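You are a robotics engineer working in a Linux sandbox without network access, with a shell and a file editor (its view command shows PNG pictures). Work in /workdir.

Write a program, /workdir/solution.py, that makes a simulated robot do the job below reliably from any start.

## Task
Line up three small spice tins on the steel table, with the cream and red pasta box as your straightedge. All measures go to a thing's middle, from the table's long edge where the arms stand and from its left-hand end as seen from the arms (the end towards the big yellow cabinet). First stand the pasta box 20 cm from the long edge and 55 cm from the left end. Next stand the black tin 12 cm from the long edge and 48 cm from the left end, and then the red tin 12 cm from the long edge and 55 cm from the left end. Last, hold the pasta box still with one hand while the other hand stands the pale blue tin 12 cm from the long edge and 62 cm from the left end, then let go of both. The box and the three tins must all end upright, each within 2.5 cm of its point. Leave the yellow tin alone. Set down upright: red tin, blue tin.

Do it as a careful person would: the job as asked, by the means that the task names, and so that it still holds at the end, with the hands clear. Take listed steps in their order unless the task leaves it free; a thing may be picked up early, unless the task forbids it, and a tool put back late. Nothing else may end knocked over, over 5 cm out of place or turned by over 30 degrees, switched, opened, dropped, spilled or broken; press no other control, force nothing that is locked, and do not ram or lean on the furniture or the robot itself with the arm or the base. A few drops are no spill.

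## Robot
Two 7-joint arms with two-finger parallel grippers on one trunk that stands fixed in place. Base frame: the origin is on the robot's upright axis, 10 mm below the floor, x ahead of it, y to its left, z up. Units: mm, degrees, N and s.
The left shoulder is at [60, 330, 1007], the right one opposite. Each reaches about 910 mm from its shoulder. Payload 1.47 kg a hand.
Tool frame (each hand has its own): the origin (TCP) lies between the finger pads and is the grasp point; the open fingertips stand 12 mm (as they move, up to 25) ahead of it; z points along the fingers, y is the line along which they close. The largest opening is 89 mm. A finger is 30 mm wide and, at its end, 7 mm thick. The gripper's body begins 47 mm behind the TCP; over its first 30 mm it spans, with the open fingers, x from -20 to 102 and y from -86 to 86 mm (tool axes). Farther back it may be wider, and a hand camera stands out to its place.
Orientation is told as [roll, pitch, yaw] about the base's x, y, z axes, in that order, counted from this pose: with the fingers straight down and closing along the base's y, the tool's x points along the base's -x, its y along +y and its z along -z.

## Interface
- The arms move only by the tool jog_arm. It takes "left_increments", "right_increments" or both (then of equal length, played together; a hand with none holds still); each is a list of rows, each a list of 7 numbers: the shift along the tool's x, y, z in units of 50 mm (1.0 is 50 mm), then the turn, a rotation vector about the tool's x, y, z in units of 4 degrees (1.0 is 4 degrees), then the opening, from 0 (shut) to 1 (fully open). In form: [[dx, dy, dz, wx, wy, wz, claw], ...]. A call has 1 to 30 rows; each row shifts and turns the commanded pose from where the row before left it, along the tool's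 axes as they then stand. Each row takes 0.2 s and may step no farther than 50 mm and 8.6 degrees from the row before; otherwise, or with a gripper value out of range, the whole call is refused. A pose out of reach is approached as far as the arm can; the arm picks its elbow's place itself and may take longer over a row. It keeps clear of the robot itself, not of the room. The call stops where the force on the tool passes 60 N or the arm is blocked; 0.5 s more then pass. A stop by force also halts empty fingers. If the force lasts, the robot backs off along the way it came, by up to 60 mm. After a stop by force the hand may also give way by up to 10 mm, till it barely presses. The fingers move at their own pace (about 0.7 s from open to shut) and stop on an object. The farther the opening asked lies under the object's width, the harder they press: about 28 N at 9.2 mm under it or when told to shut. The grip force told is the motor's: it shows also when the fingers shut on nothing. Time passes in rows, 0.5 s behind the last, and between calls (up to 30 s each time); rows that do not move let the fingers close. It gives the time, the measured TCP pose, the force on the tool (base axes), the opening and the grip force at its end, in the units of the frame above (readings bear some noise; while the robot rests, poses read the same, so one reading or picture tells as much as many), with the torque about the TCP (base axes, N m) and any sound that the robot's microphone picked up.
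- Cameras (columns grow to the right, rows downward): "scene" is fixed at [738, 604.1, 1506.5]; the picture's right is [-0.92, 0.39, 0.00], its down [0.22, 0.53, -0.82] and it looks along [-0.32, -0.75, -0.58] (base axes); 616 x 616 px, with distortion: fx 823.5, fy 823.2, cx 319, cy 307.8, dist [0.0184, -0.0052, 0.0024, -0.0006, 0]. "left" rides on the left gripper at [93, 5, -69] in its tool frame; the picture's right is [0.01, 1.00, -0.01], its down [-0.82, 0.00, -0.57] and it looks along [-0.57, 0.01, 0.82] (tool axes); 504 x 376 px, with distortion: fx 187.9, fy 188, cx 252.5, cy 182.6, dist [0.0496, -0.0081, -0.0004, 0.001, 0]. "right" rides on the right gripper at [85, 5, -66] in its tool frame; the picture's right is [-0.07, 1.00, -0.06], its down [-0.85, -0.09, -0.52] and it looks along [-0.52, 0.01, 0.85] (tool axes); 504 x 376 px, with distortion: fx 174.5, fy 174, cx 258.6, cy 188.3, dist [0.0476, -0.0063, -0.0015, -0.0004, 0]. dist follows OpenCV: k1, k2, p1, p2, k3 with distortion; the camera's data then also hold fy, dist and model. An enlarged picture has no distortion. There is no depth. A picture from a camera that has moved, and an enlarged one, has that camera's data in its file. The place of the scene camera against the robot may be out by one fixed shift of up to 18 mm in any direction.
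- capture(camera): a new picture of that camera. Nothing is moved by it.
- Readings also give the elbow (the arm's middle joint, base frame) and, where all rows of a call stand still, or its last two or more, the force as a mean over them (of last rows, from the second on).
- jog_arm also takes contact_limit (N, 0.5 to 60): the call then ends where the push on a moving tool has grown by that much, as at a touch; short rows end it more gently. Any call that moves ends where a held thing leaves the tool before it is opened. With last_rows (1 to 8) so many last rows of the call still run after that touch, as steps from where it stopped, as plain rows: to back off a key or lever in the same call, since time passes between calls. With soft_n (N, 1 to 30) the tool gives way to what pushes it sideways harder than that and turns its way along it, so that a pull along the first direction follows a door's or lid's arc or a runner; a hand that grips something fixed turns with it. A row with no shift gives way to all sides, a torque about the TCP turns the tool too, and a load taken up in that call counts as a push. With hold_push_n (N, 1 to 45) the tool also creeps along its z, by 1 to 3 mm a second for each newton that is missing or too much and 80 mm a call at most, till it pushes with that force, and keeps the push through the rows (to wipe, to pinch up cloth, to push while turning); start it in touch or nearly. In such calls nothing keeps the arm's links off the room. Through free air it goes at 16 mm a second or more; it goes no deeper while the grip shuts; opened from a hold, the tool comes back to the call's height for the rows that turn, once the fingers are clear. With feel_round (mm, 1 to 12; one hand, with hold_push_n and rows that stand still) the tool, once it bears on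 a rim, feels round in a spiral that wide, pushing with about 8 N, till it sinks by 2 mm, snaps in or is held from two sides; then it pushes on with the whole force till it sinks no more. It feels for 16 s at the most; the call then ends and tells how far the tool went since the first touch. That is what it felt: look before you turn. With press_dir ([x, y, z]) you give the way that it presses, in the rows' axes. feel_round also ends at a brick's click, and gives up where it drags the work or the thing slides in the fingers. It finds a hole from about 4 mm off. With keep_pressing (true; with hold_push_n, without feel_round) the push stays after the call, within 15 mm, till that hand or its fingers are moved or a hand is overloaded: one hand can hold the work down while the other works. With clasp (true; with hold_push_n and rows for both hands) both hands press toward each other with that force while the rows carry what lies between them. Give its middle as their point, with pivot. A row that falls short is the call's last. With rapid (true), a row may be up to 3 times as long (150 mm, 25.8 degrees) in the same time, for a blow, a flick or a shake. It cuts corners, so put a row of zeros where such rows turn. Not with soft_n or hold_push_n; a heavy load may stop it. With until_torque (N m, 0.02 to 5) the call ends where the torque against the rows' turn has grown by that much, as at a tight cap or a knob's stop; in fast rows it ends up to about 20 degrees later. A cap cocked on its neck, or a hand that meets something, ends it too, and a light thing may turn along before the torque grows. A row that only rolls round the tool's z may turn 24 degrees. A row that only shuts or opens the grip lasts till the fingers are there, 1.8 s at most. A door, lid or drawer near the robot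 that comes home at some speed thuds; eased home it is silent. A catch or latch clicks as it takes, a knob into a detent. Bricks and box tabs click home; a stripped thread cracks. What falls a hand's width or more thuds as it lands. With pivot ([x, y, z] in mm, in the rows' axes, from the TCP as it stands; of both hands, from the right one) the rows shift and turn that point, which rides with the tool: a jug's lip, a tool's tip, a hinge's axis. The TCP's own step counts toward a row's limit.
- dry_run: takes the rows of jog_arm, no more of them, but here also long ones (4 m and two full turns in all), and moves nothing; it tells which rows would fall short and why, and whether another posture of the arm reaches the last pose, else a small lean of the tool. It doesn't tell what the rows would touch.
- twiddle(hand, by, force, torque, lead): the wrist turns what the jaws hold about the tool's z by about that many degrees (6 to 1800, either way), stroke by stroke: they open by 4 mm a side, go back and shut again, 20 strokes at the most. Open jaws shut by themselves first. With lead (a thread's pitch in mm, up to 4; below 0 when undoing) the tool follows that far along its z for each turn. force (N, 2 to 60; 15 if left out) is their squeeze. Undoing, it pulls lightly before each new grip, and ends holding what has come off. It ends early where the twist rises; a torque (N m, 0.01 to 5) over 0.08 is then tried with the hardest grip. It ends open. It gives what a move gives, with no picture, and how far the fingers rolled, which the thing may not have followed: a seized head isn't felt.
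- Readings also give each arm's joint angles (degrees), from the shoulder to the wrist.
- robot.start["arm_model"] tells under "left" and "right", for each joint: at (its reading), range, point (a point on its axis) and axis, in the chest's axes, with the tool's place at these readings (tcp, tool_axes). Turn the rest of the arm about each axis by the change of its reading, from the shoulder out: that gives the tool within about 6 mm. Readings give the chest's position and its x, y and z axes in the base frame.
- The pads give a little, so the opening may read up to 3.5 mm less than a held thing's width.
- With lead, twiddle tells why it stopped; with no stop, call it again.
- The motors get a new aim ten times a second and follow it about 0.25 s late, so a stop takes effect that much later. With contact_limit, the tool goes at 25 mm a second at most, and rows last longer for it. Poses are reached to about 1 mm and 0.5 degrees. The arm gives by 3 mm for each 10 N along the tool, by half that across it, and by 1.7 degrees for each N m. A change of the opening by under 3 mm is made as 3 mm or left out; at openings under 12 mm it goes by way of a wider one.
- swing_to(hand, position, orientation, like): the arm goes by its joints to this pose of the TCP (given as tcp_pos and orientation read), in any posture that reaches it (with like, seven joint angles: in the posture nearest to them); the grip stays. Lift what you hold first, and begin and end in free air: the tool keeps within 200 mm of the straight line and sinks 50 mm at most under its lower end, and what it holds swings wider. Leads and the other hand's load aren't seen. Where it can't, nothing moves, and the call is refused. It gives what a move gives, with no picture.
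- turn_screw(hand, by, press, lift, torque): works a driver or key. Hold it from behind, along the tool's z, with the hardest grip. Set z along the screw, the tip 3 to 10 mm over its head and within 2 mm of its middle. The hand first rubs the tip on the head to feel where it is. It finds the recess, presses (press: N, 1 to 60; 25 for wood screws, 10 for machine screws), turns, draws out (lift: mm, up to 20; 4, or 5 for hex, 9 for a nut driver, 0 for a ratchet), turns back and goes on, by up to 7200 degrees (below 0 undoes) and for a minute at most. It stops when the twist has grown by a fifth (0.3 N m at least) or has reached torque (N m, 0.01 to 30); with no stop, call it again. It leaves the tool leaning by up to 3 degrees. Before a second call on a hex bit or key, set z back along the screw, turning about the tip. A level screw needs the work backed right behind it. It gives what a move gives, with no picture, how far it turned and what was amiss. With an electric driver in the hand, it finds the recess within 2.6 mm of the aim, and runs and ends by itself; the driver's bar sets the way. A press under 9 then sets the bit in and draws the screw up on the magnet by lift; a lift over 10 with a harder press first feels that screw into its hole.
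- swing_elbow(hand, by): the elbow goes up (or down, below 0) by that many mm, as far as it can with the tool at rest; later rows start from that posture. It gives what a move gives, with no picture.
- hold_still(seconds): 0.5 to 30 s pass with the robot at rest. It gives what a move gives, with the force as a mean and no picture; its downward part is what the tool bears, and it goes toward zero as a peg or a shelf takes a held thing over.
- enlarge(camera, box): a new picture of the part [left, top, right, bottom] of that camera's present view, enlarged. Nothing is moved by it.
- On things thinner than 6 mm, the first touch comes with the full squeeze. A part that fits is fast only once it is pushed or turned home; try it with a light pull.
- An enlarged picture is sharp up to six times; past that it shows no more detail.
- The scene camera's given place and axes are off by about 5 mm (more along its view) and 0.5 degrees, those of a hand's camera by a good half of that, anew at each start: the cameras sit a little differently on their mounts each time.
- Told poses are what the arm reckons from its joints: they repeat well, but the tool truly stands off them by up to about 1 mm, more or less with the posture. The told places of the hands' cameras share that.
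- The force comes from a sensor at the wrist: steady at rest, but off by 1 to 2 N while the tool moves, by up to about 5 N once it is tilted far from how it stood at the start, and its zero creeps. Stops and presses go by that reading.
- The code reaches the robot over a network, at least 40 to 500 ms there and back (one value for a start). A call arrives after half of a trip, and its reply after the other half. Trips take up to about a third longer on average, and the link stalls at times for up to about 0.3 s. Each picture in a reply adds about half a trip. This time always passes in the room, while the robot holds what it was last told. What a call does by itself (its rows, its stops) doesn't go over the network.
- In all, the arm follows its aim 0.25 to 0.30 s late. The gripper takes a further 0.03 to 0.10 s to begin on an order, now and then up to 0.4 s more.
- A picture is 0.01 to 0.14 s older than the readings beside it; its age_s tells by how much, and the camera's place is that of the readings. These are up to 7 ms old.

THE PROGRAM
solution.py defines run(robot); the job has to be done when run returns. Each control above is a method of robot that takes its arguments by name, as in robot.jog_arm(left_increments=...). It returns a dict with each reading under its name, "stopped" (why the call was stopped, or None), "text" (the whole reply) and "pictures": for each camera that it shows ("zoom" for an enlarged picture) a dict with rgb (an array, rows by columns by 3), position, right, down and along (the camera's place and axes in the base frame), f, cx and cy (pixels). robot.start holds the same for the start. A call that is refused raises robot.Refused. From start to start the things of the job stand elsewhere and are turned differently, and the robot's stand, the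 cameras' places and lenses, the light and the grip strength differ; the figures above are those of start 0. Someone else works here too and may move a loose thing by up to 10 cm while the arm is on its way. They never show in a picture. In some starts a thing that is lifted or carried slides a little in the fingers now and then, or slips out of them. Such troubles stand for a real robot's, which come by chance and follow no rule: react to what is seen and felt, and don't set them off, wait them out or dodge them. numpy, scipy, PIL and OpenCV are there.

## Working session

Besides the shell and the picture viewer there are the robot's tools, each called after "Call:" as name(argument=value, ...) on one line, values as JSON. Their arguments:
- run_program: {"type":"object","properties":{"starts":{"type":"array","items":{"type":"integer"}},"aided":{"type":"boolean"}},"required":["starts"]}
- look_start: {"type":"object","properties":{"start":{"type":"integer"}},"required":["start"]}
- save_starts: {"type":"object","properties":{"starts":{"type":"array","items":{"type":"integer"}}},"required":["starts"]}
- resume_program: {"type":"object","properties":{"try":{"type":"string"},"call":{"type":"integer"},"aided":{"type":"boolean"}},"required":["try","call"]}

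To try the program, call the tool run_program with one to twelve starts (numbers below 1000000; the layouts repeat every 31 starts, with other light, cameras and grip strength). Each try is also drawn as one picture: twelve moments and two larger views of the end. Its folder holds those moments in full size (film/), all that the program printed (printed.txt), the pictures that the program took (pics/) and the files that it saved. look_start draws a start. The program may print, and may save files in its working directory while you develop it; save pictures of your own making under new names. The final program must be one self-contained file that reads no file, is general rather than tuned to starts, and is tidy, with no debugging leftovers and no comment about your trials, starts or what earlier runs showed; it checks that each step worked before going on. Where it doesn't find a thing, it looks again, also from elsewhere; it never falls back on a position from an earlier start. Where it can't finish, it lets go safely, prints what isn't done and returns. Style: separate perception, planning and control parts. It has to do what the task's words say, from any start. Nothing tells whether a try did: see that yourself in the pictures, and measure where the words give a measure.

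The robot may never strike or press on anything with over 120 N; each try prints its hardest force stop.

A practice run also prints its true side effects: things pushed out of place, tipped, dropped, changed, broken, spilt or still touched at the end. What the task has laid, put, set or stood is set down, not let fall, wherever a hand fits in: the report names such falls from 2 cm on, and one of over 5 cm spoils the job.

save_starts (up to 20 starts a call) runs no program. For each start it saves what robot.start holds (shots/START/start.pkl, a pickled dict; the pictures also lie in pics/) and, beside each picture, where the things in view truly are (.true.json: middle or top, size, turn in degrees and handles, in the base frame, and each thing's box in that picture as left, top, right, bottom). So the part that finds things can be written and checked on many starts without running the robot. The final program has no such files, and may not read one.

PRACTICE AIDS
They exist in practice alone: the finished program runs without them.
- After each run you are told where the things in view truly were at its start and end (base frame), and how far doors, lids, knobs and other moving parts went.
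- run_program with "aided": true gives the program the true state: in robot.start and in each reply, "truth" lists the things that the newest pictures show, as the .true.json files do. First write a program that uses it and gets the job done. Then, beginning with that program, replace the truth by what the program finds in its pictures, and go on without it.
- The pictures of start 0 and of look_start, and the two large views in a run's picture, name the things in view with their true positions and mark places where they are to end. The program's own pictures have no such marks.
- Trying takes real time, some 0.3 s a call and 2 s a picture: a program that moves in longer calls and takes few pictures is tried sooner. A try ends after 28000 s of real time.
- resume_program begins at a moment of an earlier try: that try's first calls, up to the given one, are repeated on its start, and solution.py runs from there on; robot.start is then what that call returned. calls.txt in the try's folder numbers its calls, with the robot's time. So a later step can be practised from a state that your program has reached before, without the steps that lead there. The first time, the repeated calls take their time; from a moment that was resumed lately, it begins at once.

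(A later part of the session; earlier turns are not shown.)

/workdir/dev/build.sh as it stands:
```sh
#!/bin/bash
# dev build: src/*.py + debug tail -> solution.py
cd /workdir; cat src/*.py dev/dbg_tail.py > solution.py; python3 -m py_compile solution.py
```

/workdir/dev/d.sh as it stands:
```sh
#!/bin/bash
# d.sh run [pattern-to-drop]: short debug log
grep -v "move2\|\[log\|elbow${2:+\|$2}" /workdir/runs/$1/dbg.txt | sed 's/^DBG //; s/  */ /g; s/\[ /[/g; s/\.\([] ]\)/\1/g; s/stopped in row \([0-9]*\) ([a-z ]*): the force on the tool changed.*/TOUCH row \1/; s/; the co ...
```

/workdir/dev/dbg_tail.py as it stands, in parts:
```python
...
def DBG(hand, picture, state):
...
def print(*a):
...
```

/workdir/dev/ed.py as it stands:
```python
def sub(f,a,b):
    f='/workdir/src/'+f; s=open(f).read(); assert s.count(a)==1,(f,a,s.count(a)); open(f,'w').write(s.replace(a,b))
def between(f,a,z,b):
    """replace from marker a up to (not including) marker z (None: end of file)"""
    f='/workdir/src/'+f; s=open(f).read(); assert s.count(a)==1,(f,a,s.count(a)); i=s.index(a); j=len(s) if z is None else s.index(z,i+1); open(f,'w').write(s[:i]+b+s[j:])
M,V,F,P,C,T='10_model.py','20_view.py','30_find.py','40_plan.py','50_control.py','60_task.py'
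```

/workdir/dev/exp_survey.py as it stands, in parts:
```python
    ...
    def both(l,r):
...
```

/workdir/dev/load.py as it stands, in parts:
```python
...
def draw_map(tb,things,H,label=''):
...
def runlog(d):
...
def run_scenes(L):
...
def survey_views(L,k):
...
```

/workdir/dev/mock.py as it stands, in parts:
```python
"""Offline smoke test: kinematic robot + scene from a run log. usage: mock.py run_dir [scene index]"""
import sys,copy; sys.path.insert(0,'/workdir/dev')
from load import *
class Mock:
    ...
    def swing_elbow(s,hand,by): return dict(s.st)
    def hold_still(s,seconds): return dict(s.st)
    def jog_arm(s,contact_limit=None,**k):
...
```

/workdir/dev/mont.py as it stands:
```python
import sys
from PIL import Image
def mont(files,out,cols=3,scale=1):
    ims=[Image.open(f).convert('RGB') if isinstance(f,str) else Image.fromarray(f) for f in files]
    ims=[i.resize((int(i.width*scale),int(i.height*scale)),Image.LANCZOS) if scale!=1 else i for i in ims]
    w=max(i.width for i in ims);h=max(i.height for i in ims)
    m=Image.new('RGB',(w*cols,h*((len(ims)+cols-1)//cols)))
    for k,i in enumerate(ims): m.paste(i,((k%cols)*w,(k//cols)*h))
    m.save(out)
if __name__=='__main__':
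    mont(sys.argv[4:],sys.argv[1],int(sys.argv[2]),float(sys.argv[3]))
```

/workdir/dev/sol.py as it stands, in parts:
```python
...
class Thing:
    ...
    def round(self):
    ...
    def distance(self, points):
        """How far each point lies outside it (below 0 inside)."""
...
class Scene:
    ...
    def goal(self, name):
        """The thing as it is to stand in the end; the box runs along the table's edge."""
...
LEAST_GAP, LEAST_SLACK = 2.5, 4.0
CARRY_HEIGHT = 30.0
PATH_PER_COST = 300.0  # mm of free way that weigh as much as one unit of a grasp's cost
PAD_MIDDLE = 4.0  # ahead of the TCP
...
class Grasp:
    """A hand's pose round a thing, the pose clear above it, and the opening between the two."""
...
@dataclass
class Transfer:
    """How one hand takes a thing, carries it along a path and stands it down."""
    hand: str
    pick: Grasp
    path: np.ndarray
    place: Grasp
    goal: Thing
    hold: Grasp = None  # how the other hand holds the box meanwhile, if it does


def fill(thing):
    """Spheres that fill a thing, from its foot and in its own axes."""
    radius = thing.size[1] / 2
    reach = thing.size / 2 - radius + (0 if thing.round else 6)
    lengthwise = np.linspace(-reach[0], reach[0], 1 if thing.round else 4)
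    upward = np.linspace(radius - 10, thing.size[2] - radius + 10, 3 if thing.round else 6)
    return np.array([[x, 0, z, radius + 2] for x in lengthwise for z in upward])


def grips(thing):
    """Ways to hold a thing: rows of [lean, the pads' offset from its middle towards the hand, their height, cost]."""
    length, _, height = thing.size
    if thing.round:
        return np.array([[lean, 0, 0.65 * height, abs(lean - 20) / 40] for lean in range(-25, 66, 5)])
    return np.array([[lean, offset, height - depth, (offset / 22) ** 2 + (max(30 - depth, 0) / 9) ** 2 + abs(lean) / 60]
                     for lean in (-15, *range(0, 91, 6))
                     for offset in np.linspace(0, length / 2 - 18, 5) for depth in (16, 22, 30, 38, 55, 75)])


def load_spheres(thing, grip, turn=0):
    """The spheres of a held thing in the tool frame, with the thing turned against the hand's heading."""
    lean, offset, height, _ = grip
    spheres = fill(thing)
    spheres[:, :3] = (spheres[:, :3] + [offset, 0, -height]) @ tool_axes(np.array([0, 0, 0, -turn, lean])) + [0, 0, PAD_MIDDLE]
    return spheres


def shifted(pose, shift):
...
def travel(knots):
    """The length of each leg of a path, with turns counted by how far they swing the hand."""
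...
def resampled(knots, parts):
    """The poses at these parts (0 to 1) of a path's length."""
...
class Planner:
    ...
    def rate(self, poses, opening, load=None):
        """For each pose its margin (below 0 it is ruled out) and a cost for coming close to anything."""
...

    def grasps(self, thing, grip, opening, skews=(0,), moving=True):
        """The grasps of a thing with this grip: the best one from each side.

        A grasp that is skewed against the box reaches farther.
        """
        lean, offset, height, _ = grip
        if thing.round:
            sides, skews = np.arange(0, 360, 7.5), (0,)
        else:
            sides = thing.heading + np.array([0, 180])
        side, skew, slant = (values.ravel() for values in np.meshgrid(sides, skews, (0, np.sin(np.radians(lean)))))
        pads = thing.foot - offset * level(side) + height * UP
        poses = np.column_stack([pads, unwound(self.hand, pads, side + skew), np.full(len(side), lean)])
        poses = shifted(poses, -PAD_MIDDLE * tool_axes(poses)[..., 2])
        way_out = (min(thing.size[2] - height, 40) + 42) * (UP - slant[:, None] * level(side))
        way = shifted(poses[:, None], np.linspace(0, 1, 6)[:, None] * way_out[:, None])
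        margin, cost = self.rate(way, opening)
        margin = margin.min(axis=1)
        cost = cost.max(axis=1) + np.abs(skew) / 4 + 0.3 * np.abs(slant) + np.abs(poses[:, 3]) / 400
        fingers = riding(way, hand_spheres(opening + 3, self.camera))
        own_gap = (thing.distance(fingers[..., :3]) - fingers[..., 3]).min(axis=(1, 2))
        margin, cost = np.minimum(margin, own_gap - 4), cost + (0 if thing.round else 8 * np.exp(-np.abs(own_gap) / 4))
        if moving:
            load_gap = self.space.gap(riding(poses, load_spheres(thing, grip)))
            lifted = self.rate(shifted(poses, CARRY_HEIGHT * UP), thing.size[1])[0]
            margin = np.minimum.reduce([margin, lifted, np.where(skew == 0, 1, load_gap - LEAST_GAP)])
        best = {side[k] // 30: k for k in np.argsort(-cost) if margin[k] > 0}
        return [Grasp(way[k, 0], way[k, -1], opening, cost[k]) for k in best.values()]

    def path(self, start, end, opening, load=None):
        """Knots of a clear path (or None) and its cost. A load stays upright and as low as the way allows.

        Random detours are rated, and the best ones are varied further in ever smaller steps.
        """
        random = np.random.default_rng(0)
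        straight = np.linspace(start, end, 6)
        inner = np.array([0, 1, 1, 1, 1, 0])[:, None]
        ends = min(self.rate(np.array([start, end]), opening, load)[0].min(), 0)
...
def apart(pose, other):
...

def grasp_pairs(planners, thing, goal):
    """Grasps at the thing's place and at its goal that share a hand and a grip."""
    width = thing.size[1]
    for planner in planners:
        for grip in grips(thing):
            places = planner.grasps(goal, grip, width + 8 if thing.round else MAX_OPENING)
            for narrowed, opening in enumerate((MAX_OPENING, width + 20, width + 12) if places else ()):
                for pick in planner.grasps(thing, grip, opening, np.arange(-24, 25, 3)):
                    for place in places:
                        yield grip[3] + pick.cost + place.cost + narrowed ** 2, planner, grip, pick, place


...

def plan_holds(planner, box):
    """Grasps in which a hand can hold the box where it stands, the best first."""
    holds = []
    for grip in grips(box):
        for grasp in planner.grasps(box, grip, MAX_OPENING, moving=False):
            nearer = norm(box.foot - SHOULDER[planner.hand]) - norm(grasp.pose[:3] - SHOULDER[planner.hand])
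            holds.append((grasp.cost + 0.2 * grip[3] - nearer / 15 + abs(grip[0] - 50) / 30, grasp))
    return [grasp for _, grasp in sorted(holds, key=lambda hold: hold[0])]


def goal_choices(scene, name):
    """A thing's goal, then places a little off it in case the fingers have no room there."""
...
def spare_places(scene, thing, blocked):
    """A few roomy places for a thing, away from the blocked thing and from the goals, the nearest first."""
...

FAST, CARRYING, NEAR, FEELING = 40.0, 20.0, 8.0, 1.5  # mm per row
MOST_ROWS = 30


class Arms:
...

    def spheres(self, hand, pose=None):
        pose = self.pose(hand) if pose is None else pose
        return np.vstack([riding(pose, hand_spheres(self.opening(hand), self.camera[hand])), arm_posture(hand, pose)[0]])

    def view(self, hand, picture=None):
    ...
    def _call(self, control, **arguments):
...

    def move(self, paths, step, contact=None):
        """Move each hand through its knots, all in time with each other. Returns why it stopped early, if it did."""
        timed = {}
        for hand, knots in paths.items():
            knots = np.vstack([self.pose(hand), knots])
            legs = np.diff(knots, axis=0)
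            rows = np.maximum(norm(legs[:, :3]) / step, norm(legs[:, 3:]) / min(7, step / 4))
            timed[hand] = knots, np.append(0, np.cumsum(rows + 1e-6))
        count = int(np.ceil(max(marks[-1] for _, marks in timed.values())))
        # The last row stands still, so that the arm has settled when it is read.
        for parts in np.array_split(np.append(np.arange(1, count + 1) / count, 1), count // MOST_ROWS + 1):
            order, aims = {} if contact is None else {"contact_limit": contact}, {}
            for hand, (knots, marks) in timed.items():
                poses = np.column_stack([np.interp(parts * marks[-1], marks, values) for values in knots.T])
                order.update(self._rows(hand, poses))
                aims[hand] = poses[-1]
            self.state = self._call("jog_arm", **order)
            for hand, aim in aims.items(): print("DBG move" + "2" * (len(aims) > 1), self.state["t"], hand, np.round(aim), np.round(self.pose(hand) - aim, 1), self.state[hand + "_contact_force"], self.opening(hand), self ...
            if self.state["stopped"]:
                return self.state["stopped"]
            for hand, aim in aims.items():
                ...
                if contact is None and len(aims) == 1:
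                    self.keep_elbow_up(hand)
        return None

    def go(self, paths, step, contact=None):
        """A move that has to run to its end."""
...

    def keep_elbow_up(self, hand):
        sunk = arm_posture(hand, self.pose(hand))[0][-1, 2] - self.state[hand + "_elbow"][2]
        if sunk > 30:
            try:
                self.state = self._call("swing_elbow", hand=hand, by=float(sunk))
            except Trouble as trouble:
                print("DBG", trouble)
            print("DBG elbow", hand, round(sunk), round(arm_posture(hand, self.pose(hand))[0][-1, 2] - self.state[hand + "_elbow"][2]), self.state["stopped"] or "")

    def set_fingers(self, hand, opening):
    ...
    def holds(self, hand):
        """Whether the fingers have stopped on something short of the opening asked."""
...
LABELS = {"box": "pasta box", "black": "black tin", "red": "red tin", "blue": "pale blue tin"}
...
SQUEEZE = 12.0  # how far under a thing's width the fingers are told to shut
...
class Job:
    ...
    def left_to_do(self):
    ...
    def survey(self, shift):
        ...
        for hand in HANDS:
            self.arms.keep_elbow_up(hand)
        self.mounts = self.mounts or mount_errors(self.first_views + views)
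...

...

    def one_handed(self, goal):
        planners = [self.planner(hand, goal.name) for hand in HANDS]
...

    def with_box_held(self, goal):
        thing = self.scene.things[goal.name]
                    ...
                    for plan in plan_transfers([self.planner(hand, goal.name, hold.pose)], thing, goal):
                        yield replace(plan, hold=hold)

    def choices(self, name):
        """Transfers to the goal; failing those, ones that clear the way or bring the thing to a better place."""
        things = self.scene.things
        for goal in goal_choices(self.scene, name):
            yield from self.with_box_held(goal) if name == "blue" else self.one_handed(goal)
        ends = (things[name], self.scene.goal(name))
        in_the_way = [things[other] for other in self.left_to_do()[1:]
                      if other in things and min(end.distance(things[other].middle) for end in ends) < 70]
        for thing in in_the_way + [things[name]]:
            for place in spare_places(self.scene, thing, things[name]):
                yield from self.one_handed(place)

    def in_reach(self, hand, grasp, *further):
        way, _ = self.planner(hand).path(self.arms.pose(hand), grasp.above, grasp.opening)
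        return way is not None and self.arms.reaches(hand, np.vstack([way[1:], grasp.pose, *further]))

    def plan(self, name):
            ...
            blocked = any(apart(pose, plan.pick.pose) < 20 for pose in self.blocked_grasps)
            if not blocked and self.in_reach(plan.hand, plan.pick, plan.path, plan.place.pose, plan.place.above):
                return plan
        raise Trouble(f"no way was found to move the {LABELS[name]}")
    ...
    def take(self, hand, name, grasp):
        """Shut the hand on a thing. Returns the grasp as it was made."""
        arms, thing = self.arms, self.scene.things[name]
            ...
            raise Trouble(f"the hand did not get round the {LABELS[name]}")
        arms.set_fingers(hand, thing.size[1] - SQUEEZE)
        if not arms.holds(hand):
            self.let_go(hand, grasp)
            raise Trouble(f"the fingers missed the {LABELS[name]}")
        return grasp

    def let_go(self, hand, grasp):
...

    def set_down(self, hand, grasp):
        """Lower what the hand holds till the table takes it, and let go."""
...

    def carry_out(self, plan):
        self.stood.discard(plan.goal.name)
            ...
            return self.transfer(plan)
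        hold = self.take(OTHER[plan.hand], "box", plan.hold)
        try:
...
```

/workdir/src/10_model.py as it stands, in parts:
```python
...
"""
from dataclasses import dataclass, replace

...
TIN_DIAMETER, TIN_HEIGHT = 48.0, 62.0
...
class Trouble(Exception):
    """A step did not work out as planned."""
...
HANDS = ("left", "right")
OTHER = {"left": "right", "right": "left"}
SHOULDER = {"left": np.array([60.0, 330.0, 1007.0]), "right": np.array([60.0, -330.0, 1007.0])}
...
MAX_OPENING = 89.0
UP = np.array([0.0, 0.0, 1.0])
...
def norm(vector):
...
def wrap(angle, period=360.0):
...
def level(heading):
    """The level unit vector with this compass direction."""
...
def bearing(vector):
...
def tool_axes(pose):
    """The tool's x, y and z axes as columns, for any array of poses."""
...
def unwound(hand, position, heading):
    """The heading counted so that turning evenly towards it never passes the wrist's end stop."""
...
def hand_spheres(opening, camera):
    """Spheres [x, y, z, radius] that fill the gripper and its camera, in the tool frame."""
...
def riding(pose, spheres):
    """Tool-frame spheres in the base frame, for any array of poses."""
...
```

```bash
cd /workdir && cat > /tmp/e.py <<'EOF'
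import sys; sys.path.insert(0,'/workdir/dev')
from ed import *
between(P,'class Transfer:','def fill','''class Transfer:
    """How one hand takes a thing, moves it along a path and stands it down."""
    hand: str
    pick: Grasp
    path: np.ndarray
    place: Grasp
    goal: Thing
    landings: np.ndarray = None  # where along the path it can be set down early; None if it is never lifted
    hold: Grasp = None  # how the other hand holds the box meanwhile, if it does


''')
between(P,'def grips(thing)','def load_spheres','''def grips(thing, firm=False):
    """Ways to hold a thing: rows of [lean, the pads' offset from its middle towards the hand, their height, cost].

    A firm grip on the box is deep and near enough to its middle for it neither to swing nor to slide out.
    """
    length, _, height = thing.size
    if thing.round:
        return np.array([[lean, 0, 0.6 * height, abs(lean - 20) / 40] for lean in range(-25, 66, 5)])
    offsets = (0, 12, *(length / 2 - np.array([42, 37, 32, 27, 22])))
    return np.array([[lean, offset, height - depth, (offset / 22) ** 2 + (max(42 - depth, 0) / 12) ** 2 + abs(lean) / 120]
                     for lean in (-15, *range(0, 91, 6)) for offset in offsets for depth in (22, 30, 38, 48, 60)
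                     if not firm or (depth >= 30 and offset < 42)])


''')
between(P,'    def grasps(self','    def path(self','''    def grasps(self, thing, grip, opening, skews=(0,), lift=CARRY_HEIGHT):
        """The grasps of a thing with this grip: the best one from each side."""
        lean, offset, height, _ = grip
        sides = np.arange(0, 360, 7.5) if thing.round else thing.heading + np.array([0, 180])
        side, skew, slant = (values.ravel() for values in np.meshgrid(sides, skews, (0, np.sin(np.radians(lean)))))
        pads = thing.foot - offset * level(side) + height * UP
        poses = np.column_stack([pads, unwound(self.hand, pads, side + skew), np.full(len(side), lean)])
        poses = shifted(poses, -PAD_MIDDLE * tool_axes(poses)[..., 2])
        way_out = (min(thing.size[2] - height, 45) + 42) * (UP - slant[:, None] * level(side))
        way = shifted(poses[:, None], np.linspace(0, 1, 6)[:, None] * way_out[:, None])
        margin, cost = self.rate(way, opening)
        fingers = riding(way, hand_spheres(opening + 3, self.camera))
        own_gap = (thing.distance(fingers[..., :3]) - fingers[..., 3]).min(axis=(1, 2))
        margin = np.minimum.reduce([margin.min(axis=1), own_gap - 4, self.rate(shifted(poses, lift * UP), thing.size[1])[0]])
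        cost = cost.max(axis=1) + np.abs(skew) / 10 + 0.3 * np.abs(slant) + np.abs(poses[:, 3]) / 400
        cost += 0 if thing.round else 8 * np.exp(-np.abs(own_gap) / 4)
        best = {side[k] // 30: k for k in np.argsort(-cost) if margin[k] > 0}
        return [Grasp(way[k, 0], way[k, -1], opening, cost[k]) for k in best.values()]

''')
between(P,'def grasp_pairs','def plan_holds','''def grasp_pairs(planners, thing, goal, firm):
    """Grasps at the thing's place and at its goal that share a hand and a grip."""
    width = thing.size[1]
    for planner in planners:
        for grip in grips(thing, firm):
            places = planner.grasps(goal, grip, width + 8 if thing.round else MAX_OPENING)
            for narrowed, opening in enumerate((MAX_OPENING, width + 20, width + 12) if places else ()):
                for pick in planner.grasps(thing, grip, opening):
                    for place in places:
                        yield grip[3] + pick.cost + place.cost + narrowed ** 2, planner, grip, pick, place


def plan_carry(planner, goal, grip, pick, place):
    """The transfer between two grasps (or None) and the cost of its path."""
    load = load_spheres(goal, grip)
    path, cost = planner.path(shifted(pick.pose, CARRY_HEIGHT * UP), shifted(place.pose, CARRY_HEIGHT * UP), goal.size[1], load)
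    if path is None:
        return None, cost
    path = resampled(path, np.linspace(0, 1, int(travel(path).sum() / PATH_STEP) + 2))
    drops = path[:, 2] - place.pose[2]
    lowered = shifted(path, -drops[:, None] * UP)
    landings = (drops < TIN_HEIGHT) & (planner.rate(lowered, place.opening, load)[0] > 0)
    return Transfer(planner.hand, pick, path, place, goal, landings), cost


def plan_transfers(planners, thing, goal, firm=True, tries=16):
    """Ways to move a thing to a goal, the best first.

    Pairs of grasps are taken up in the order of their cost with a straight, free path;
    one with its true path is handed out once no later pair can beat it.
    """
    pairs = [(cost + apart(pick.pose, place.pose) / PATH_PER_COST, cost, planner, grip, pick, place)
             for cost, planner, grip, pick, place in grasp_pairs(planners, thing, goal, firm)]
    tried, found = [], []
    for at_least, cost, planner, grip, pick, place in sorted(pairs, key=lambda pair: pair[0]):
        if len(tried) == tries:
            break
        if any(hand == planner.hand and apart(pick.pose, a) + apart(place.pose, b) < 40 + 8 * len(tried) for hand, a, b in tried):
            continue
        while found and found[0][0] < at_least + 1:
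            yield found.pop(0)[1]
        tried.append((planner.hand, pick.pose, place.pose))
        transfer, path_cost = plan_carry(planner, goal, grip, pick, place)
        if transfer:
            transfer.note = (len(tried), np.round([cost, pick.cost, place.cost, path_cost], 1), "offset", round(grip[1]), "depth", round(goal.size[2] - grip[2]))  # DBG
            found = sorted(found + [(cost + path_cost, transfer)], key=lambda entry: entry[0])
    yield from (transfer for _, transfer in found)


def turned(pose, centre, angle):
    """The pose swung round an upright axis."""
    position = centre + Rotation.from_euler("z", angle, degrees=True).apply(pose[:3] - centre)
    return np.array([*position, pose[3] + angle, pose[4]])


def plan_turns(planners, box):
    """Ways to turn a far box on the spot, one end towards a shoulder, the best first.

    For this the fingers may meet it askew, which reaches farther than a grip that could lift it.
    """
    turns = []
    for planner in planners:
        for grip in grips(box):
            for pick in planner.grasps(box, grip, MAX_OPENING, skews=np.arange(-30, 31, 3), lift=0):
                skew = wrap(pick.pose[3] - box.heading, 180)
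                wanted = bearing(box.foot - SHOULDER[planner.hand]) - (pick.pose[3] - skew)
                load = np.vstack([load_spheres(box, grip, turn) for turn in (-skew, 0)])
                for angle in np.sign(wanted) * np.arange(12, min(abs(wanted), 49), 12):
                    path = np.array([turned(pick.pose, box.foot, part) for part in np.linspace(0, angle, 8)])
                    place = replace(pick, pose=path[-1], above=turned(pick.above, box.foot, angle))
                    margin, cost = planner.rate(np.vstack([path, place.above]), MAX_OPENING, load)
                    if margin[1:].min() > 0:
                        turn = Transfer(planner.hand, pick, path, place, replace(box, heading=box.heading + angle))
                        turn.note = ("TURN", round(angle), "skew", round(skew), np.round([pick.cost, cost[-1]], 1), "offset", round(grip[1]), "depth", round(box.size[2] - grip[2]))  # DBG
                        turns.append((pick.cost + cost.mean() + 2 * cost[-1] + grip[2] / 20 + abs(angle) / 30, turn))
    return [turn for _, turn in sorted(turns, key=lambda entry: entry[0])[:60:6]]


''')
sub(P,"MAX_OPENING, moving=False)","MAX_OPENING, lift=0)")
sub(P,"CARRY_HEIGHT = 30.0\n","CARRY_HEIGHT, PATH_STEP = 30.0, 10.0\n")

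sub(C,"FAST, CARRYING, NEAR, FEELING = 40.0, 20.0, 8.0, 1.5  # mm per row","FAST, NEAR, CARRYING, FEELING = (40, 7), (8, 2), (5, 3), (1.5, 1)  # mm and degrees per row")
sub(C,"norm(legs[:, :3]) / step, norm(legs[:, 3:]) / min(7, step / 4))","norm(legs[:, :3]) / pace[0], norm(legs[:, 3:]) / pace[1])")
s=open('/workdir/src/'+C).read().replace("paths, step, contact","paths, pace, contact"); open('/workdir/src/'+C,'w').write(s)
sub(C,'''    def spheres(self''','''    def force(self, hand):
        """The force on the tool along its heading, across it and up."""
        heading = self.pose(hand)[3]
        return np.array([level(heading), level(heading + 90), UP]) @ self.state[hand + "_contact_force"]

    def spheres(self''')
sub(C,'''    def keep_elbow_up(self, hand):
''','''    def unwind(self, hand):
        """With the hand in free air: bring the arm back to the posture in the middle of its joints' ranges."""
        joints = self.state[hand + "_joint angles"]
        if max(abs(joints[2]), abs(joints[4]) - 45) > 30:
            with suppress(Trouble):
                self.state = self._call("swing_to", hand=hand, like=EASY_POSTURE, position=self.position(hand).tolist(),
                                        orientation=list(self.state[hand + "_orientation"]))
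            print("DBG elbow unwind", self.state["t"], hand, np.round(joints), np.round(self.state[hand + "_joint angles"]), self.state["stopped"] or "")

    def _keep_elbow_up(self, hand):
''')
sub(C,"self.keep_elbow_up(hand)","self._keep_elbow_up(hand)")
between(C,'''            try:
                self.state = self._call("swing_elbow"''','            print("DBG elbow", hand','''            with suppress(Trouble):
                self.state = self._call("swing_elbow", hand=hand, by=float(sunk))
''')
sub(C,"MOST_ROWS = 30\n","MOST_ROWS = 30\nEASY_POSTURE = [0, -30, 0, 90, 0, 85, 0]\n")
sub(M,"from dataclasses","from contextlib import suppress\nfrom dataclasses")
sub(T,"self.arms.keep_elbow_up(hand)","self.arms.unwind(hand)")
between(T,"    def one_handed","    def with_box_held",'''    def planners(self, without):
        return [self.planner(hand, without) for hand in HANDS]

''')
between(T,"    def choices","    def in_reach",'''    def choices(self, name):
        """Transfers to the goal; failing those, ones that clear the way or bring the thing to a better place."""
        things, planners = self.scene.things, self.planners(name)
        thing, (goal, *near_goal) = things[name], goal_choices(self.scene, name)
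        if name == "box":
            yield from plan_transfers(planners, thing, goal)
            yield from plan_turns(planners, thing)
        for place in (goal, *near_goal):
            yield from self.with_box_held(place) if name == "blue" else plan_transfers(planners, thing, place, firm=False)
        in_the_way = [things[other] for other in self.left_to_do()[1:] if other in things
                      and min(thing.distance(things[other].middle), goal.distance(things[other].middle)) < 70]
        for other in in_the_way + [thing]:
            for place in spare_places(self.scene, other, thing):
                yield from plan_transfers(self.planners(other.name), other, place)

''')
sub(T,'''            if not blocked and self.in_reach(plan.hand, plan.pick, plan.path, plan.place.pose, plan.place.above):
''','''            outline = resampled(plan.path, np.linspace(0, 1, 8))
            print("DBG plan", plan.goal.name, plan.hand, *plan.note, np.round(plan.pick.pose), round(plan.pick.opening), np.round(plan.place.pose), "rise", round(plan.path[:, 2].max() - plan.pick.pose[2]), *(["hold", np.round(plan.hold.pose)] if plan.hold else []))
            if not blocked and self.in_reach(plan.hand, plan.pick, outline, plan.place.pose, plan.place.above):
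''')
sub(T,"                        yield replace(plan, hold=hold)\n","                        plan.hold = hold\n                        yield plan\n")
between(T,"    def set_down","    def carry_out",'''    def set_down(self, hand, grasp, weight):
        """Lower what the hand holds till the table takes it, and let go."""
        self.arms.move({hand: shifted(grasp.pose, -8 * UP)}, FEELING, contact=float(4 + weight))
        self.let_go(hand, grasp)

    def carry(self, hand, path):
        """Carry in short legs, and stop where the load touches something. Returns how far along the path it got."""
        arms, at, stalls = self.arms, 0, 0
        hanging = arms.force(hand)
        while at < len(path) - 1 and stalls < 6 and arms.holds(hand) and norm(arms.force(hand) - hanging) < 1.6:
            leg = path[at:at + 10]
            if arms.move({hand: leg[1:]}, CARRYING, contact=3.5):
                stalls += 1
                at += np.argmin([apart(pose, arms.pose(hand)) for pose in leg])
            else:
                at += len(leg) - 1
            print("DBG strain", at, len(path) - 1, np.round(arms.force(hand) - hanging, 1))
        return at

    def land_early(self, plan, pick, at, weight):
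        """Set the load down at the last free spot on its way, or else where it was taken."""
        back = max(np.flatnonzero(plan.landings[:at + 1]), default=0)
        self.arms.move({plan.hand: plan.path[back:at + 1][::-1]}, CARRYING)
        shift = (plan.path[back] - plan.place.pose) * [1, 1, 0, 1, 1]
        spot = replace(plan.place, pose=plan.place.pose + shift, above=shifted(plan.place.pose + shift, 85 * UP))
        self.set_down(plan.hand, spot if back else pick, weight)

    def transfer(self, plan):
        arms, hand, name = self.arms, plan.hand, plan.goal.name
        pick, empty = self.take(hand, name, plan.pick)
        if plan.landings is None:
            arms.move({hand: shifted(plan.path, pick.pose[:3] - plan.pick.pose[:3])}, NEAR, contact=15)
            self.scene.things[name] = plan.goal
            return self.let_go(hand, plan.place)
        arms.move({hand: plan.path[0]}, CARRYING)
        weight = np.clip(empty[2] - arms.force(hand)[2], 0, 15)
        at = self.carry(hand, plan.path)
        arms.view(hand)  # DBG
        self.scene.things[name] = carried_to(plan, at)
        if not arms.holds(hand):
            self.let_go(hand, replace(plan.place, above=shifted(plan.place.pose, 60 * UP)))
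            raise Trouble(f"the {LABELS[name]} slipped out of the fingers")
        if at < len(plan.path) - 1:
            self.land_early(plan, pick, at, weight)
            raise Trouble(f"the {LABELS[name]} was held up on its way and set down")
        self.set_down(hand, plan.place, weight)
        self.stood.add(name)

''')
sub(T,'"""Shut the hand on a thing. Returns the grasp as it was made."""','"""Shut the hand on a thing. Returns the grasp as it was made and the force on the empty hand."""')
sub(T,"        arms.set_fingers(hand, thing.size[1] - SQUEEZE)\n","        empty = arms.force(hand)\n        arms.set_fingers(hand, thing.size[1] - SQUEEZE)\n")
sub(T,"        return grasp\n","        return grasp, empty\n")
sub(T,'hold = self.take(OTHER','hold, _ = self.take(OTHER')
sub(P,'def plan_turns','''def carried_to(plan, at):
    """The thing as it would stand under this point of a transfer's path."""
    pose, end = plan.path[at], plan.place.pose
    foot = turned(np.append(plan.goal.foot, [0, 0]), end[:3], pose[3] - end[3])[:3] + (pose - end)[:3] * [1, 1, 0]
    return replace(plan.goal, foot=foot, heading=plan.goal.heading + pose[3] - end[3])


def plan_turns''')
EOF
python3 /tmp/e.py && sed -i 's/    def hold_still/    def swing_to(s,**k): return dict(s.st)\n    def hold_still/; s/(.DBG move.,/("DBG move","DBG strain","DBG elbow",/' dev/mock.py && for r in 009_start16 009_start6 009_start4 009_start17; do python3 dev/mock.py $r | grep -v "scene\|plan red\|plan bla" | sed 's/  */ /g' | cut -c1-220; done; bash dev/build.sh
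```

```text
DBG plan box right TURN -12 skew -12 [4.2 0.8] offset 37 depth 22 [ 767. -51. 1084. 72. 54.] 89 [ 759. -49. 1084. 60. 54.] rise 0
DBG plan box right 1 [8.2 2.5 1.5 1. ] offset 37 depth 30 [ 759. -49. 1076. 72. 48.] 89 [ 629. -240. 1076. 84. 48.] rise 30
DBG plan blue right 1 [4.1 0.2 3.4 2.6] offset 0 depth 25 [ 582. -478. 943. -60. 40.] 89 [ 545. -263. 943. 45. 40.] rise 39 hold [ 639. -150. 1045. -96. 66.]
robot time 300.6 cpu 52
DBG plan box right TURN -12 skew -15 [3.2 0. ] offset 47 depth 60 [ 773. 136. 1042. 72. 90.] 89 [ 762. 138. 1042. 60. 90.] rise 0
DBG plan box right TURN -12 skew 0 [1.3 0. ] offset 47 depth 60 [ 763. 138. 1042. 75. 90.] 89 [ 753. 142. 1042. 63. 90.] rise 0
DBG plan box left TURN -12 skew -9 [1.5 0. ] offset 47 depth 60 [ 753. 142. 1042. 54. 90.] 89 [ 744. 148. 1042. 42. 90.] rise 0
DBG plan box right 5 [15.1 2.8 8. 1.3] offset 37 depth 30 [ 751. 156. 1074. 51. 54.] 89 [ 687. -154. 1074. 87. 54.] rise 30
DBG plan blue right 1 [5.1 0.9 3.8 0.9] offset 0 depth 25 [ 666. -249. 944. 45. 35.] 89 [ 604. -181. 944. 52. 35.] rise 32 hold [ 692. -63. 1042. -93. 78.]
robot time 360.4 cpu 77
DBG plan box right TURN -12 skew -27 [7.4 0.6] offset 34 depth 60 [ 781. 160. 1033. 68. 90.] 89 [ 773. 161. 1033. 56. 90.] rise 0
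DBG plan box right TURN -12 skew -15 [3.2 0.1] offset 44 depth 60 [ 773. 150. 1033. 68. 90.] 89 [ 763. 153. 1033. 56. 90.] rise 0
DBG plan box right TURN -12 skew 0 [1.3 0. ] offset 44 depth 60 [ 764. 152. 1033. 71. 90.] 89 [ 755. 157. 1033. 59. 90.] rise 0
DBG plan box right 1 [12.1 4.4 2.1 1.1] offset 39 depth 30 [ 758. 161. 1065. 59. 60.] 75 [ 658. -102. 1065. 95. 60.] rise 30
DBG plan blue right 1 [8.5 3.8 3.5 2.6] offset 0 depth 25 [ 704. -210. 944. -22. 25.] 68 [ 581. -139. 944. 90. 25.] rise 38 hold [ 651. -14. 1066. -85. 42.]
robot time 388.6 cpu 81
DBG plan box right 1 [9. 3. 0.9 7.4] offset 42 depth 30 [ 698. 132. 1068. 83. 54.] 89 [ 581. -256. 1068. 83. 54.] rise 91
DBG plan blue right 1 [4. 0.4 3.2 0.6] offset 0 depth 25 [ 554. -346. 936. 45. 40.] 89 [ 497. -272. 936. 45. 40.] rise 30 hold [ 592. -167. 1077. -97. 42.]
robot time 263.2 cpu 41/workdir/dev/sol.py:1054: UserWarning: Gimbal lock detected. Setting third angle to zero since it is not possible to uniquely determine all angles.
  self.state = self._call("jog_arm", **order)
/workdir/dev/sol.py:1090: UserWarning: Gimbal lock detected. Setting third angle to zero since it is not possible to uniquely determine all angles.
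  self.state = self._call("jog_arm", **{hand + "_increments": [row, row]})
/workdir/dev/sol.py:1054: UserWarning: Gimbal lock detected. Setting third angle to zero since it is not possible to uniquely determine all angles.
  self.state = self._call("jog_arm", **order)
/workdir/dev/sol.py:1090: UserWarning: Gimbal lock detected. Setting third angle to zero since it is not possible to uniquely determine all angles.
  self.state = self._call("jog_arm", **{hand + "_increments": [row, row]})
```

```bash
cd /workdir && cat > /tmp/e.py <<'EOF'
import sys; sys.path.insert(0,'/workdir/dev')
from ed import *
between(P,'def plan_turns','def plan_holds','''def plan_turns(planners, box, goal):
    """Ways to turn a far box on the spot so that a firm grip reaches it, the best first.

    For this the fingers may meet it askew, which reaches farther than a grip that could lift it.
    """
    picks = [(planner, grip, pick) for planner in planners for grip in grips(box)
             for pick in planner.grasps(box, grip, MAX_OPENING, skews=np.arange(-30, 31, 3), lift=0)]
    turns = []
    for angle in (-48, -36, -24, -12, 12, 24, 36, 48):
        after = replace(box, heading=box.heading + angle)
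        facing = min(abs(wrap(after.heading - bearing(box.foot - shoulder), 180)) for shoulder in SHOULDER.values())
        onward = min((pair[0] for pair in grasp_pairs(planners, after, goal, firm=True)), default=30 + facing / 3)
        for planner, grip, pick in picks:
            # The box may stay askew or turn in line with the fingers: there has to be room for both.
            load = np.vstack([load_spheres(box, grip, turn) for turn in (wrap(box.heading - pick.pose[3], 180), 0)])
            path = np.array([turned(pick.pose, box.foot, part) for part in np.linspace(0, angle, 8)])
            place = replace(pick, pose=path[-1], above=turned(pick.above, box.foot, angle))
            margin, cost = planner.rate(np.vstack([path[1:], place.above]), MAX_OPENING, load)
            if margin.min() > 0:
                turns.append((pick.cost + cost.max() + grip[2] / 20 + abs(angle) / 15 + onward,
                              Transfer(planner.hand, pick, path, place, after)))
                turns[-1][1].note = ("TURN", angle, "skew", round(wrap(pick.pose[3] - box.heading, 180)), np.round([pick.cost, cost.max(), onward], 1), "offset", round(grip[1]), "depth", round(box.size[2] - grip[2]))  # DBG
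    return [turn for _, turn in sorted(turns, key=lambda entry: entry[0])[:60:6]]


''')
sub(P,"range(0, 91, 6)","range(0, 85, 6)")
sub(T,"plan_turns(planners, thing)","plan_turns(planners, thing, goal)")
EOF
python3 /tmp/e.py && for r in 009_start16 009_start6 009_start4; do python3 dev/mock.py $r | grep "plan box\|robot\|again" | sed 's/  */ /g' | cut -c1-220; done; bash dev/build.sh
```

```text
DBG plan box right TURN -12 skew -12 [4.2 1.9 8.2] offset 37 depth 22 [ 767. -51. 1084. 72. 54.] 89 [ 759. -49. 1084. 60. 54.] rise 0
DBG plan box right 1 [8.2 2.5 1.5 1. ] offset 37 depth 30 [ 759. -49. 1076. 72. 48.] 89 [ 629. -240. 1076. 84. 48.] rise 30
robot time 300.6 cpu 63
DBG plan box left TURN -36 skew -30 [7.8 0.1 4.6] offset 42 depth 60 [ 772. 142. 1042. 57. 84.] 89 [ 746. 153. 1042. 21. 84.] rise 0
DBG plan box left 4 [11.3 2.7 4.3 4.3] offset 37 depth 30 [ 751. 156. 1074. 51. 60.] 89 [ 692. -73. 1074. -93. 60.] rise 89
robot time 294.4 cpu 57
DBG plan box left TURN 12 skew 9 [ 1.8 6.4 17.1] offset 44 depth 60 [ 776. 245. 1033. -76. 84.] 89 [ 766. 243. 1033. -64. 84.] rise 0
DBG plan box left 1 [17.1 5.4 6.9 5.4] offset 34 depth 30 [ 769. 233. 1065. -73. 54.] 75 [ 651. -24. 1065. -85. 54.] rise 76
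robot time 313.4 cpu 62
```

```bash
cd /workdir && cat > /tmp/a.py <<'EOF'
import sys; sys.path.insert(0,'/workdir/dev')
from load import *
ims=[]
for r in ('009_start4','009_start6','009_start17'):
    L=runlog(r); s=run_scenes(L)[0][0]; vs=survey_views(L,0)
    ims+=[draw_map(s.table,s.things.values(),s.heights,r),cv2.resize(vs[0].rgb[0:170,90:460],(476,228),interpolation=2)]
mont(ims,'dev/m0.png',2,1.1)
EOF
python3 /tmp/a.py
```

```text
(no output)
```

View /workdir/dev/m0.png

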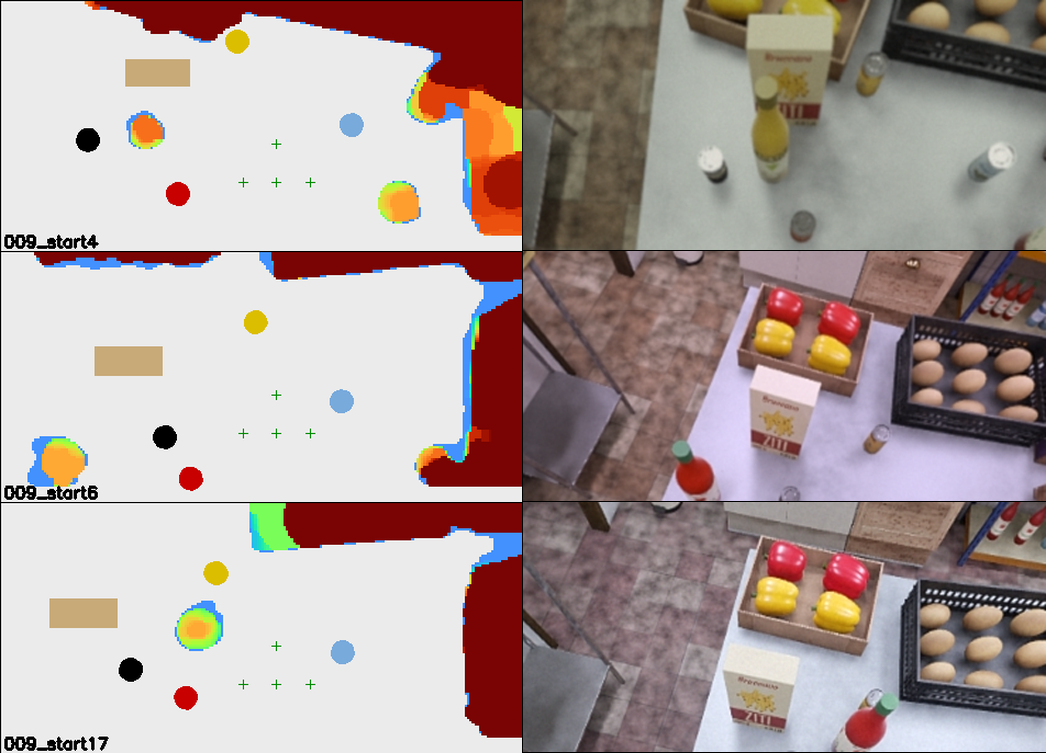

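Call:
run_program(starts=[16,6,4,7,10])

```text
start 16: the program ran to its end; ended at 460 s after 185 calls; force stops 0; side effects: none; picture: runs/010_start16/film.png
truly, at the start (base frame, mm): pasta box middle [771.0, -11.0, 1007.0], turned 84.0 degrees; sorting table edge top [546.0, -342.0, 906.0], turned 84.0 degrees; pepper tin middle [655.0, -7.0, 937.0], turned 24.0 degrees; chilli powder tin middle [572.0, -21.0, 937.0], turned -124.0 degrees; aniseed tin middle [582.0, -479.0, 937.0], turned 119.0 degrees; milk carton middle [629.0, 257.0, 1006.0], turned -106.0 degrees
truly, at the end (base frame, mm): pasta box middle [635.0, -199.0, 1007.0], turned 84.0 degrees; sorting table edge top [546.0, -342.0, 906.0], turned 84.0 degrees; pepper tin middle [561.0, -122.0, 937.0], turned 54.0 degrees; chilli powder tin middle [553.0, -192.0, 937.0], turned -18.0 degrees; aniseed tin middle [545.0, -263.0, 937.0], turned -136.0 degrees

start 6: the program ran to its end; ended at 521 s after 219 calls; force stops 0; side effects: none; picture: runs/010_start6/film.png
truly, at the start (base frame, mm): pasta box middle [778.0, 190.0, 1003.0], turned 87.0 degrees; sorting table edge top [612.0, -257.0, 903.0], turned 87.0 degrees; pepper tin middle [617.0, 124.0, 934.0], turned -48.0 degrees; chilli powder tin middle [527.0, 75.0, 934.0], turned -9.0 degrees; aniseed tin middle [668.0, -243.0, 934.0], turned 109.0 degrees; vinegar bottle middle [528.0, -425.0, 1023.0], turned 78.0 degrees; passata bottle middle [581.0, 339.0, 1013.0], turned -68.0 degrees
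truly, at the end (base frame, mm): pasta box middle [689.0, -112.0, 1003.0], turned -94.0 degrees; sorting table edge top [612.0, -257.0, 903.0], turned 87.0 degrees; pepper tin middle [616.0, -37.0, 934.0], turned -41.0 degrees; chilli powder tin middle [612.0, -106.0, 934.0], turned 35.0 degrees; aniseed tin middle [607.0, -176.0, 934.0], turned 117.0 degrees; vinegar bottle middle [528.0, -425.0, 1023.0], turned 78.0 degrees; passata bottle middle [595.0, 291.0, 1013.0], turned -71.0 degrees
Looking again: the pasta box was held up on its way and set down

start 4: the program ran to its end; ended at 499 s after 228 calls; force stops 0; side effects: none; picture: runs/010_start4/film.png
truly, at the start (base frame, mm): pasta box middle [782.0, 198.0, 998.0], turned 95.0 degrees; sorting table edge top [598.0, -214.0, 902.0], turned 95.0 degrees; pepper tin middle [632.0, 330.0, 933.0], turned -75.0 degrees; chilli powder tin middle [535.0, 134.0, 933.0], turned -15.0 degrees; aniseed tin middle [705.0, -209.0, 933.0], turned 120.0 degrees; passata bottle middle [556.0, -318.0, 1012.0], turned 121.0 degrees
truly, at the end (base frame, mm): pasta box middle [655.0, -59.0, 998.0], turned 95.0 degrees; pepper tin middle [570.0, 2.0, 933.0], turned -108.0 degrees; chilli powder tin middle [577.0, -66.0, 933.0], turned -39.0 degrees; aniseed tin middle [592.0, -128.0, 933.0], turned -135.0 degrees; passata bottle middle [573.0, -312.0, 1012.0], turned 121.0 degrees
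Looking again: no way was found to move the pasta box
Looking again: the black tin is not where it was

start 7: the program ran to its end; ended at 466 s after 226 calls; force stops 0; side effects: none; picture: runs/010_start7/film.png
truly, at the start (base frame, mm): pasta box middle [765.0, 109.0, 992.0], turned 84.0 degrees; sorting table edge top [593.0, -271.0, 896.0], turned 84.0 degrees; pepper tin middle [669.0, 131.0, 927.0], turned 59.0 degrees; chilli powder tin middle [521.0, 55.0, 927.0], turned 31.0 degrees; aniseed tin middle [615.0, -389.0, 927.0], turned -143.0 degrees
truly, at the end (base frame, mm): pasta box middle [681.0, -130.0, 992.0], turned 85.0 degrees; sorting table edge top [593.0, -271.0, 896.0], turned 84.0 degrees; pepper tin middle [607.0, -56.0, 927.0], turned 38.0 degrees; chilli powder tin middle [601.0, -120.0, 927.0], turned -6.0 degrees; aniseed tin middle [593.0, -188.0, 927.0], turned -54.0 degrees
Looking again: the pale blue tin was held up on its way and set down

start 10: the program ran to its end; ended at 321 s after 154 calls; force stops 0; side effects: none; picture: runs/010_start10/film.png
truly, at the start (base frame, mm): pasta box middle [752.0, 64.0, 990.0], turned 86.0 degrees; sorting table edge top [587.0, -269.0, 892.0], turned 86.0 degrees; pepper tin middle [705.0, 212.0, 922.0], turned 151.0 degrees; chilli powder tin middle [563.0, 61.0, 922.0], turned -97.0 degrees; aniseed tin middle [657.0, -310.0, 922.0], turned 33.0 degrees
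truly, at the end (base frame, mm): pasta box middle [668.0, -122.0, 990.0], turned 86.0 degrees; sorting table edge top [587.0, -269.0, 892.0], turned 86.0 degrees; pepper tin middle [591.0, -49.0, 922.0], turned 121.0 degrees; chilli powder tin middle [588.0, -118.0, 922.0], turned -143.0 degrees; aniseed tin middle [584.0, -188.0, 922.0], turned 39.0 degrees
```

```bash
cd /workdir && dev/d.sh 010_start6 'move\|fingers\|confirm\|strain\|scene'; dev/d.sh 010_start4 'move\|fingers\|confirm\|strain\|scene'; cat > /tmp/a.py <<'EOF'
import sys; sys.path.insert(0,'/workdir/dev')
from load import *
ims=[]
for r in ('010_start6','010_start4'):
    for k,(s,_) in enumerate(run_scenes(runlog(r))): ims+=[draw_map(s.table,s.things.values(),s.heights,f'{r} {k}')]
mont(ims,'dev/m0.png',4,0.65)
EOF
python3 /tmp/a.py
```

```text
plan box left TURN -36 skew -30 [7.7 0.1 4.6] offset 42 depth 60 [772 142 1042 57 84] 89 [747 153 1042 21 84] rise 0
plan box left 4 [9.5 1.3 3.1 4.2] offset 42 depth 30 [751 153 1074 49 60] 89 [692 -68 1074 -93 60] rise 57
Looking again: the pasta box was held up on its way and set down
plan box left 1 [8.5 2.1 2.8 0.3] offset 38 depth 38 [696 3 1066 -75 66] 89 [692 -72 1066 -93 66] rise 30
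plan black left 1 [2.6 0.2 2.3 0.7] offset 0 depth 25 [615 121 943 22 25] 89 [612 -39 943 30 25] rise 30
plan red right 1 [5.5 0 5.1 2 ] offset 0 depth 25 [523 74 943 -0 35] 89 [608 -110 943 45 35] rise 32
plan blue right 1 [5.9 1.2 4.3 1 ] offset 0 depth 25 [665 -248 943 45 35] 89 [604 -180 943 53 35] rise 30 hold [692 -63 1044 -93 66]
plan box left TURN 12 skew 9 [2 7.1 12 ] offset 44 depth 60 [775 245 1033 -76 84] 89 [765 243 1033 -64 84] rise 0
plan box left 1 [14.1 7.4 1.3 3.6] offset 38 depth 30 [766 235 1066 -68 48] 74 [651 -19 1066 -85 48] rise 65
plan black left 8 [2.4 0.2 2.1 3.9] offset 0 depth 25 [629 331 944 -30 25] 89 [568 1 944 45 25] rise 66
Looking again: the black tin is not where it was
plan black left 1 [1.2 0.2 0.3 2.8] offset 0 depth 25 [565 371 943 45 50] 89 [566 2 943 7 50] rise 30
plan red right 2 [4.6 0.2 3.9 1.7] offset 0 depth 25 [533 131 944 82 35] 89 [574 -69 944 60 35] rise 36
plan blue right 1 [10.3 5.8 3.4 2.7] offset 0 depth 25 [704 -209 944 -23 25] 68 [581 -139 944 90 25] rise 30 hold [651 -14 1067 -85 48]
```

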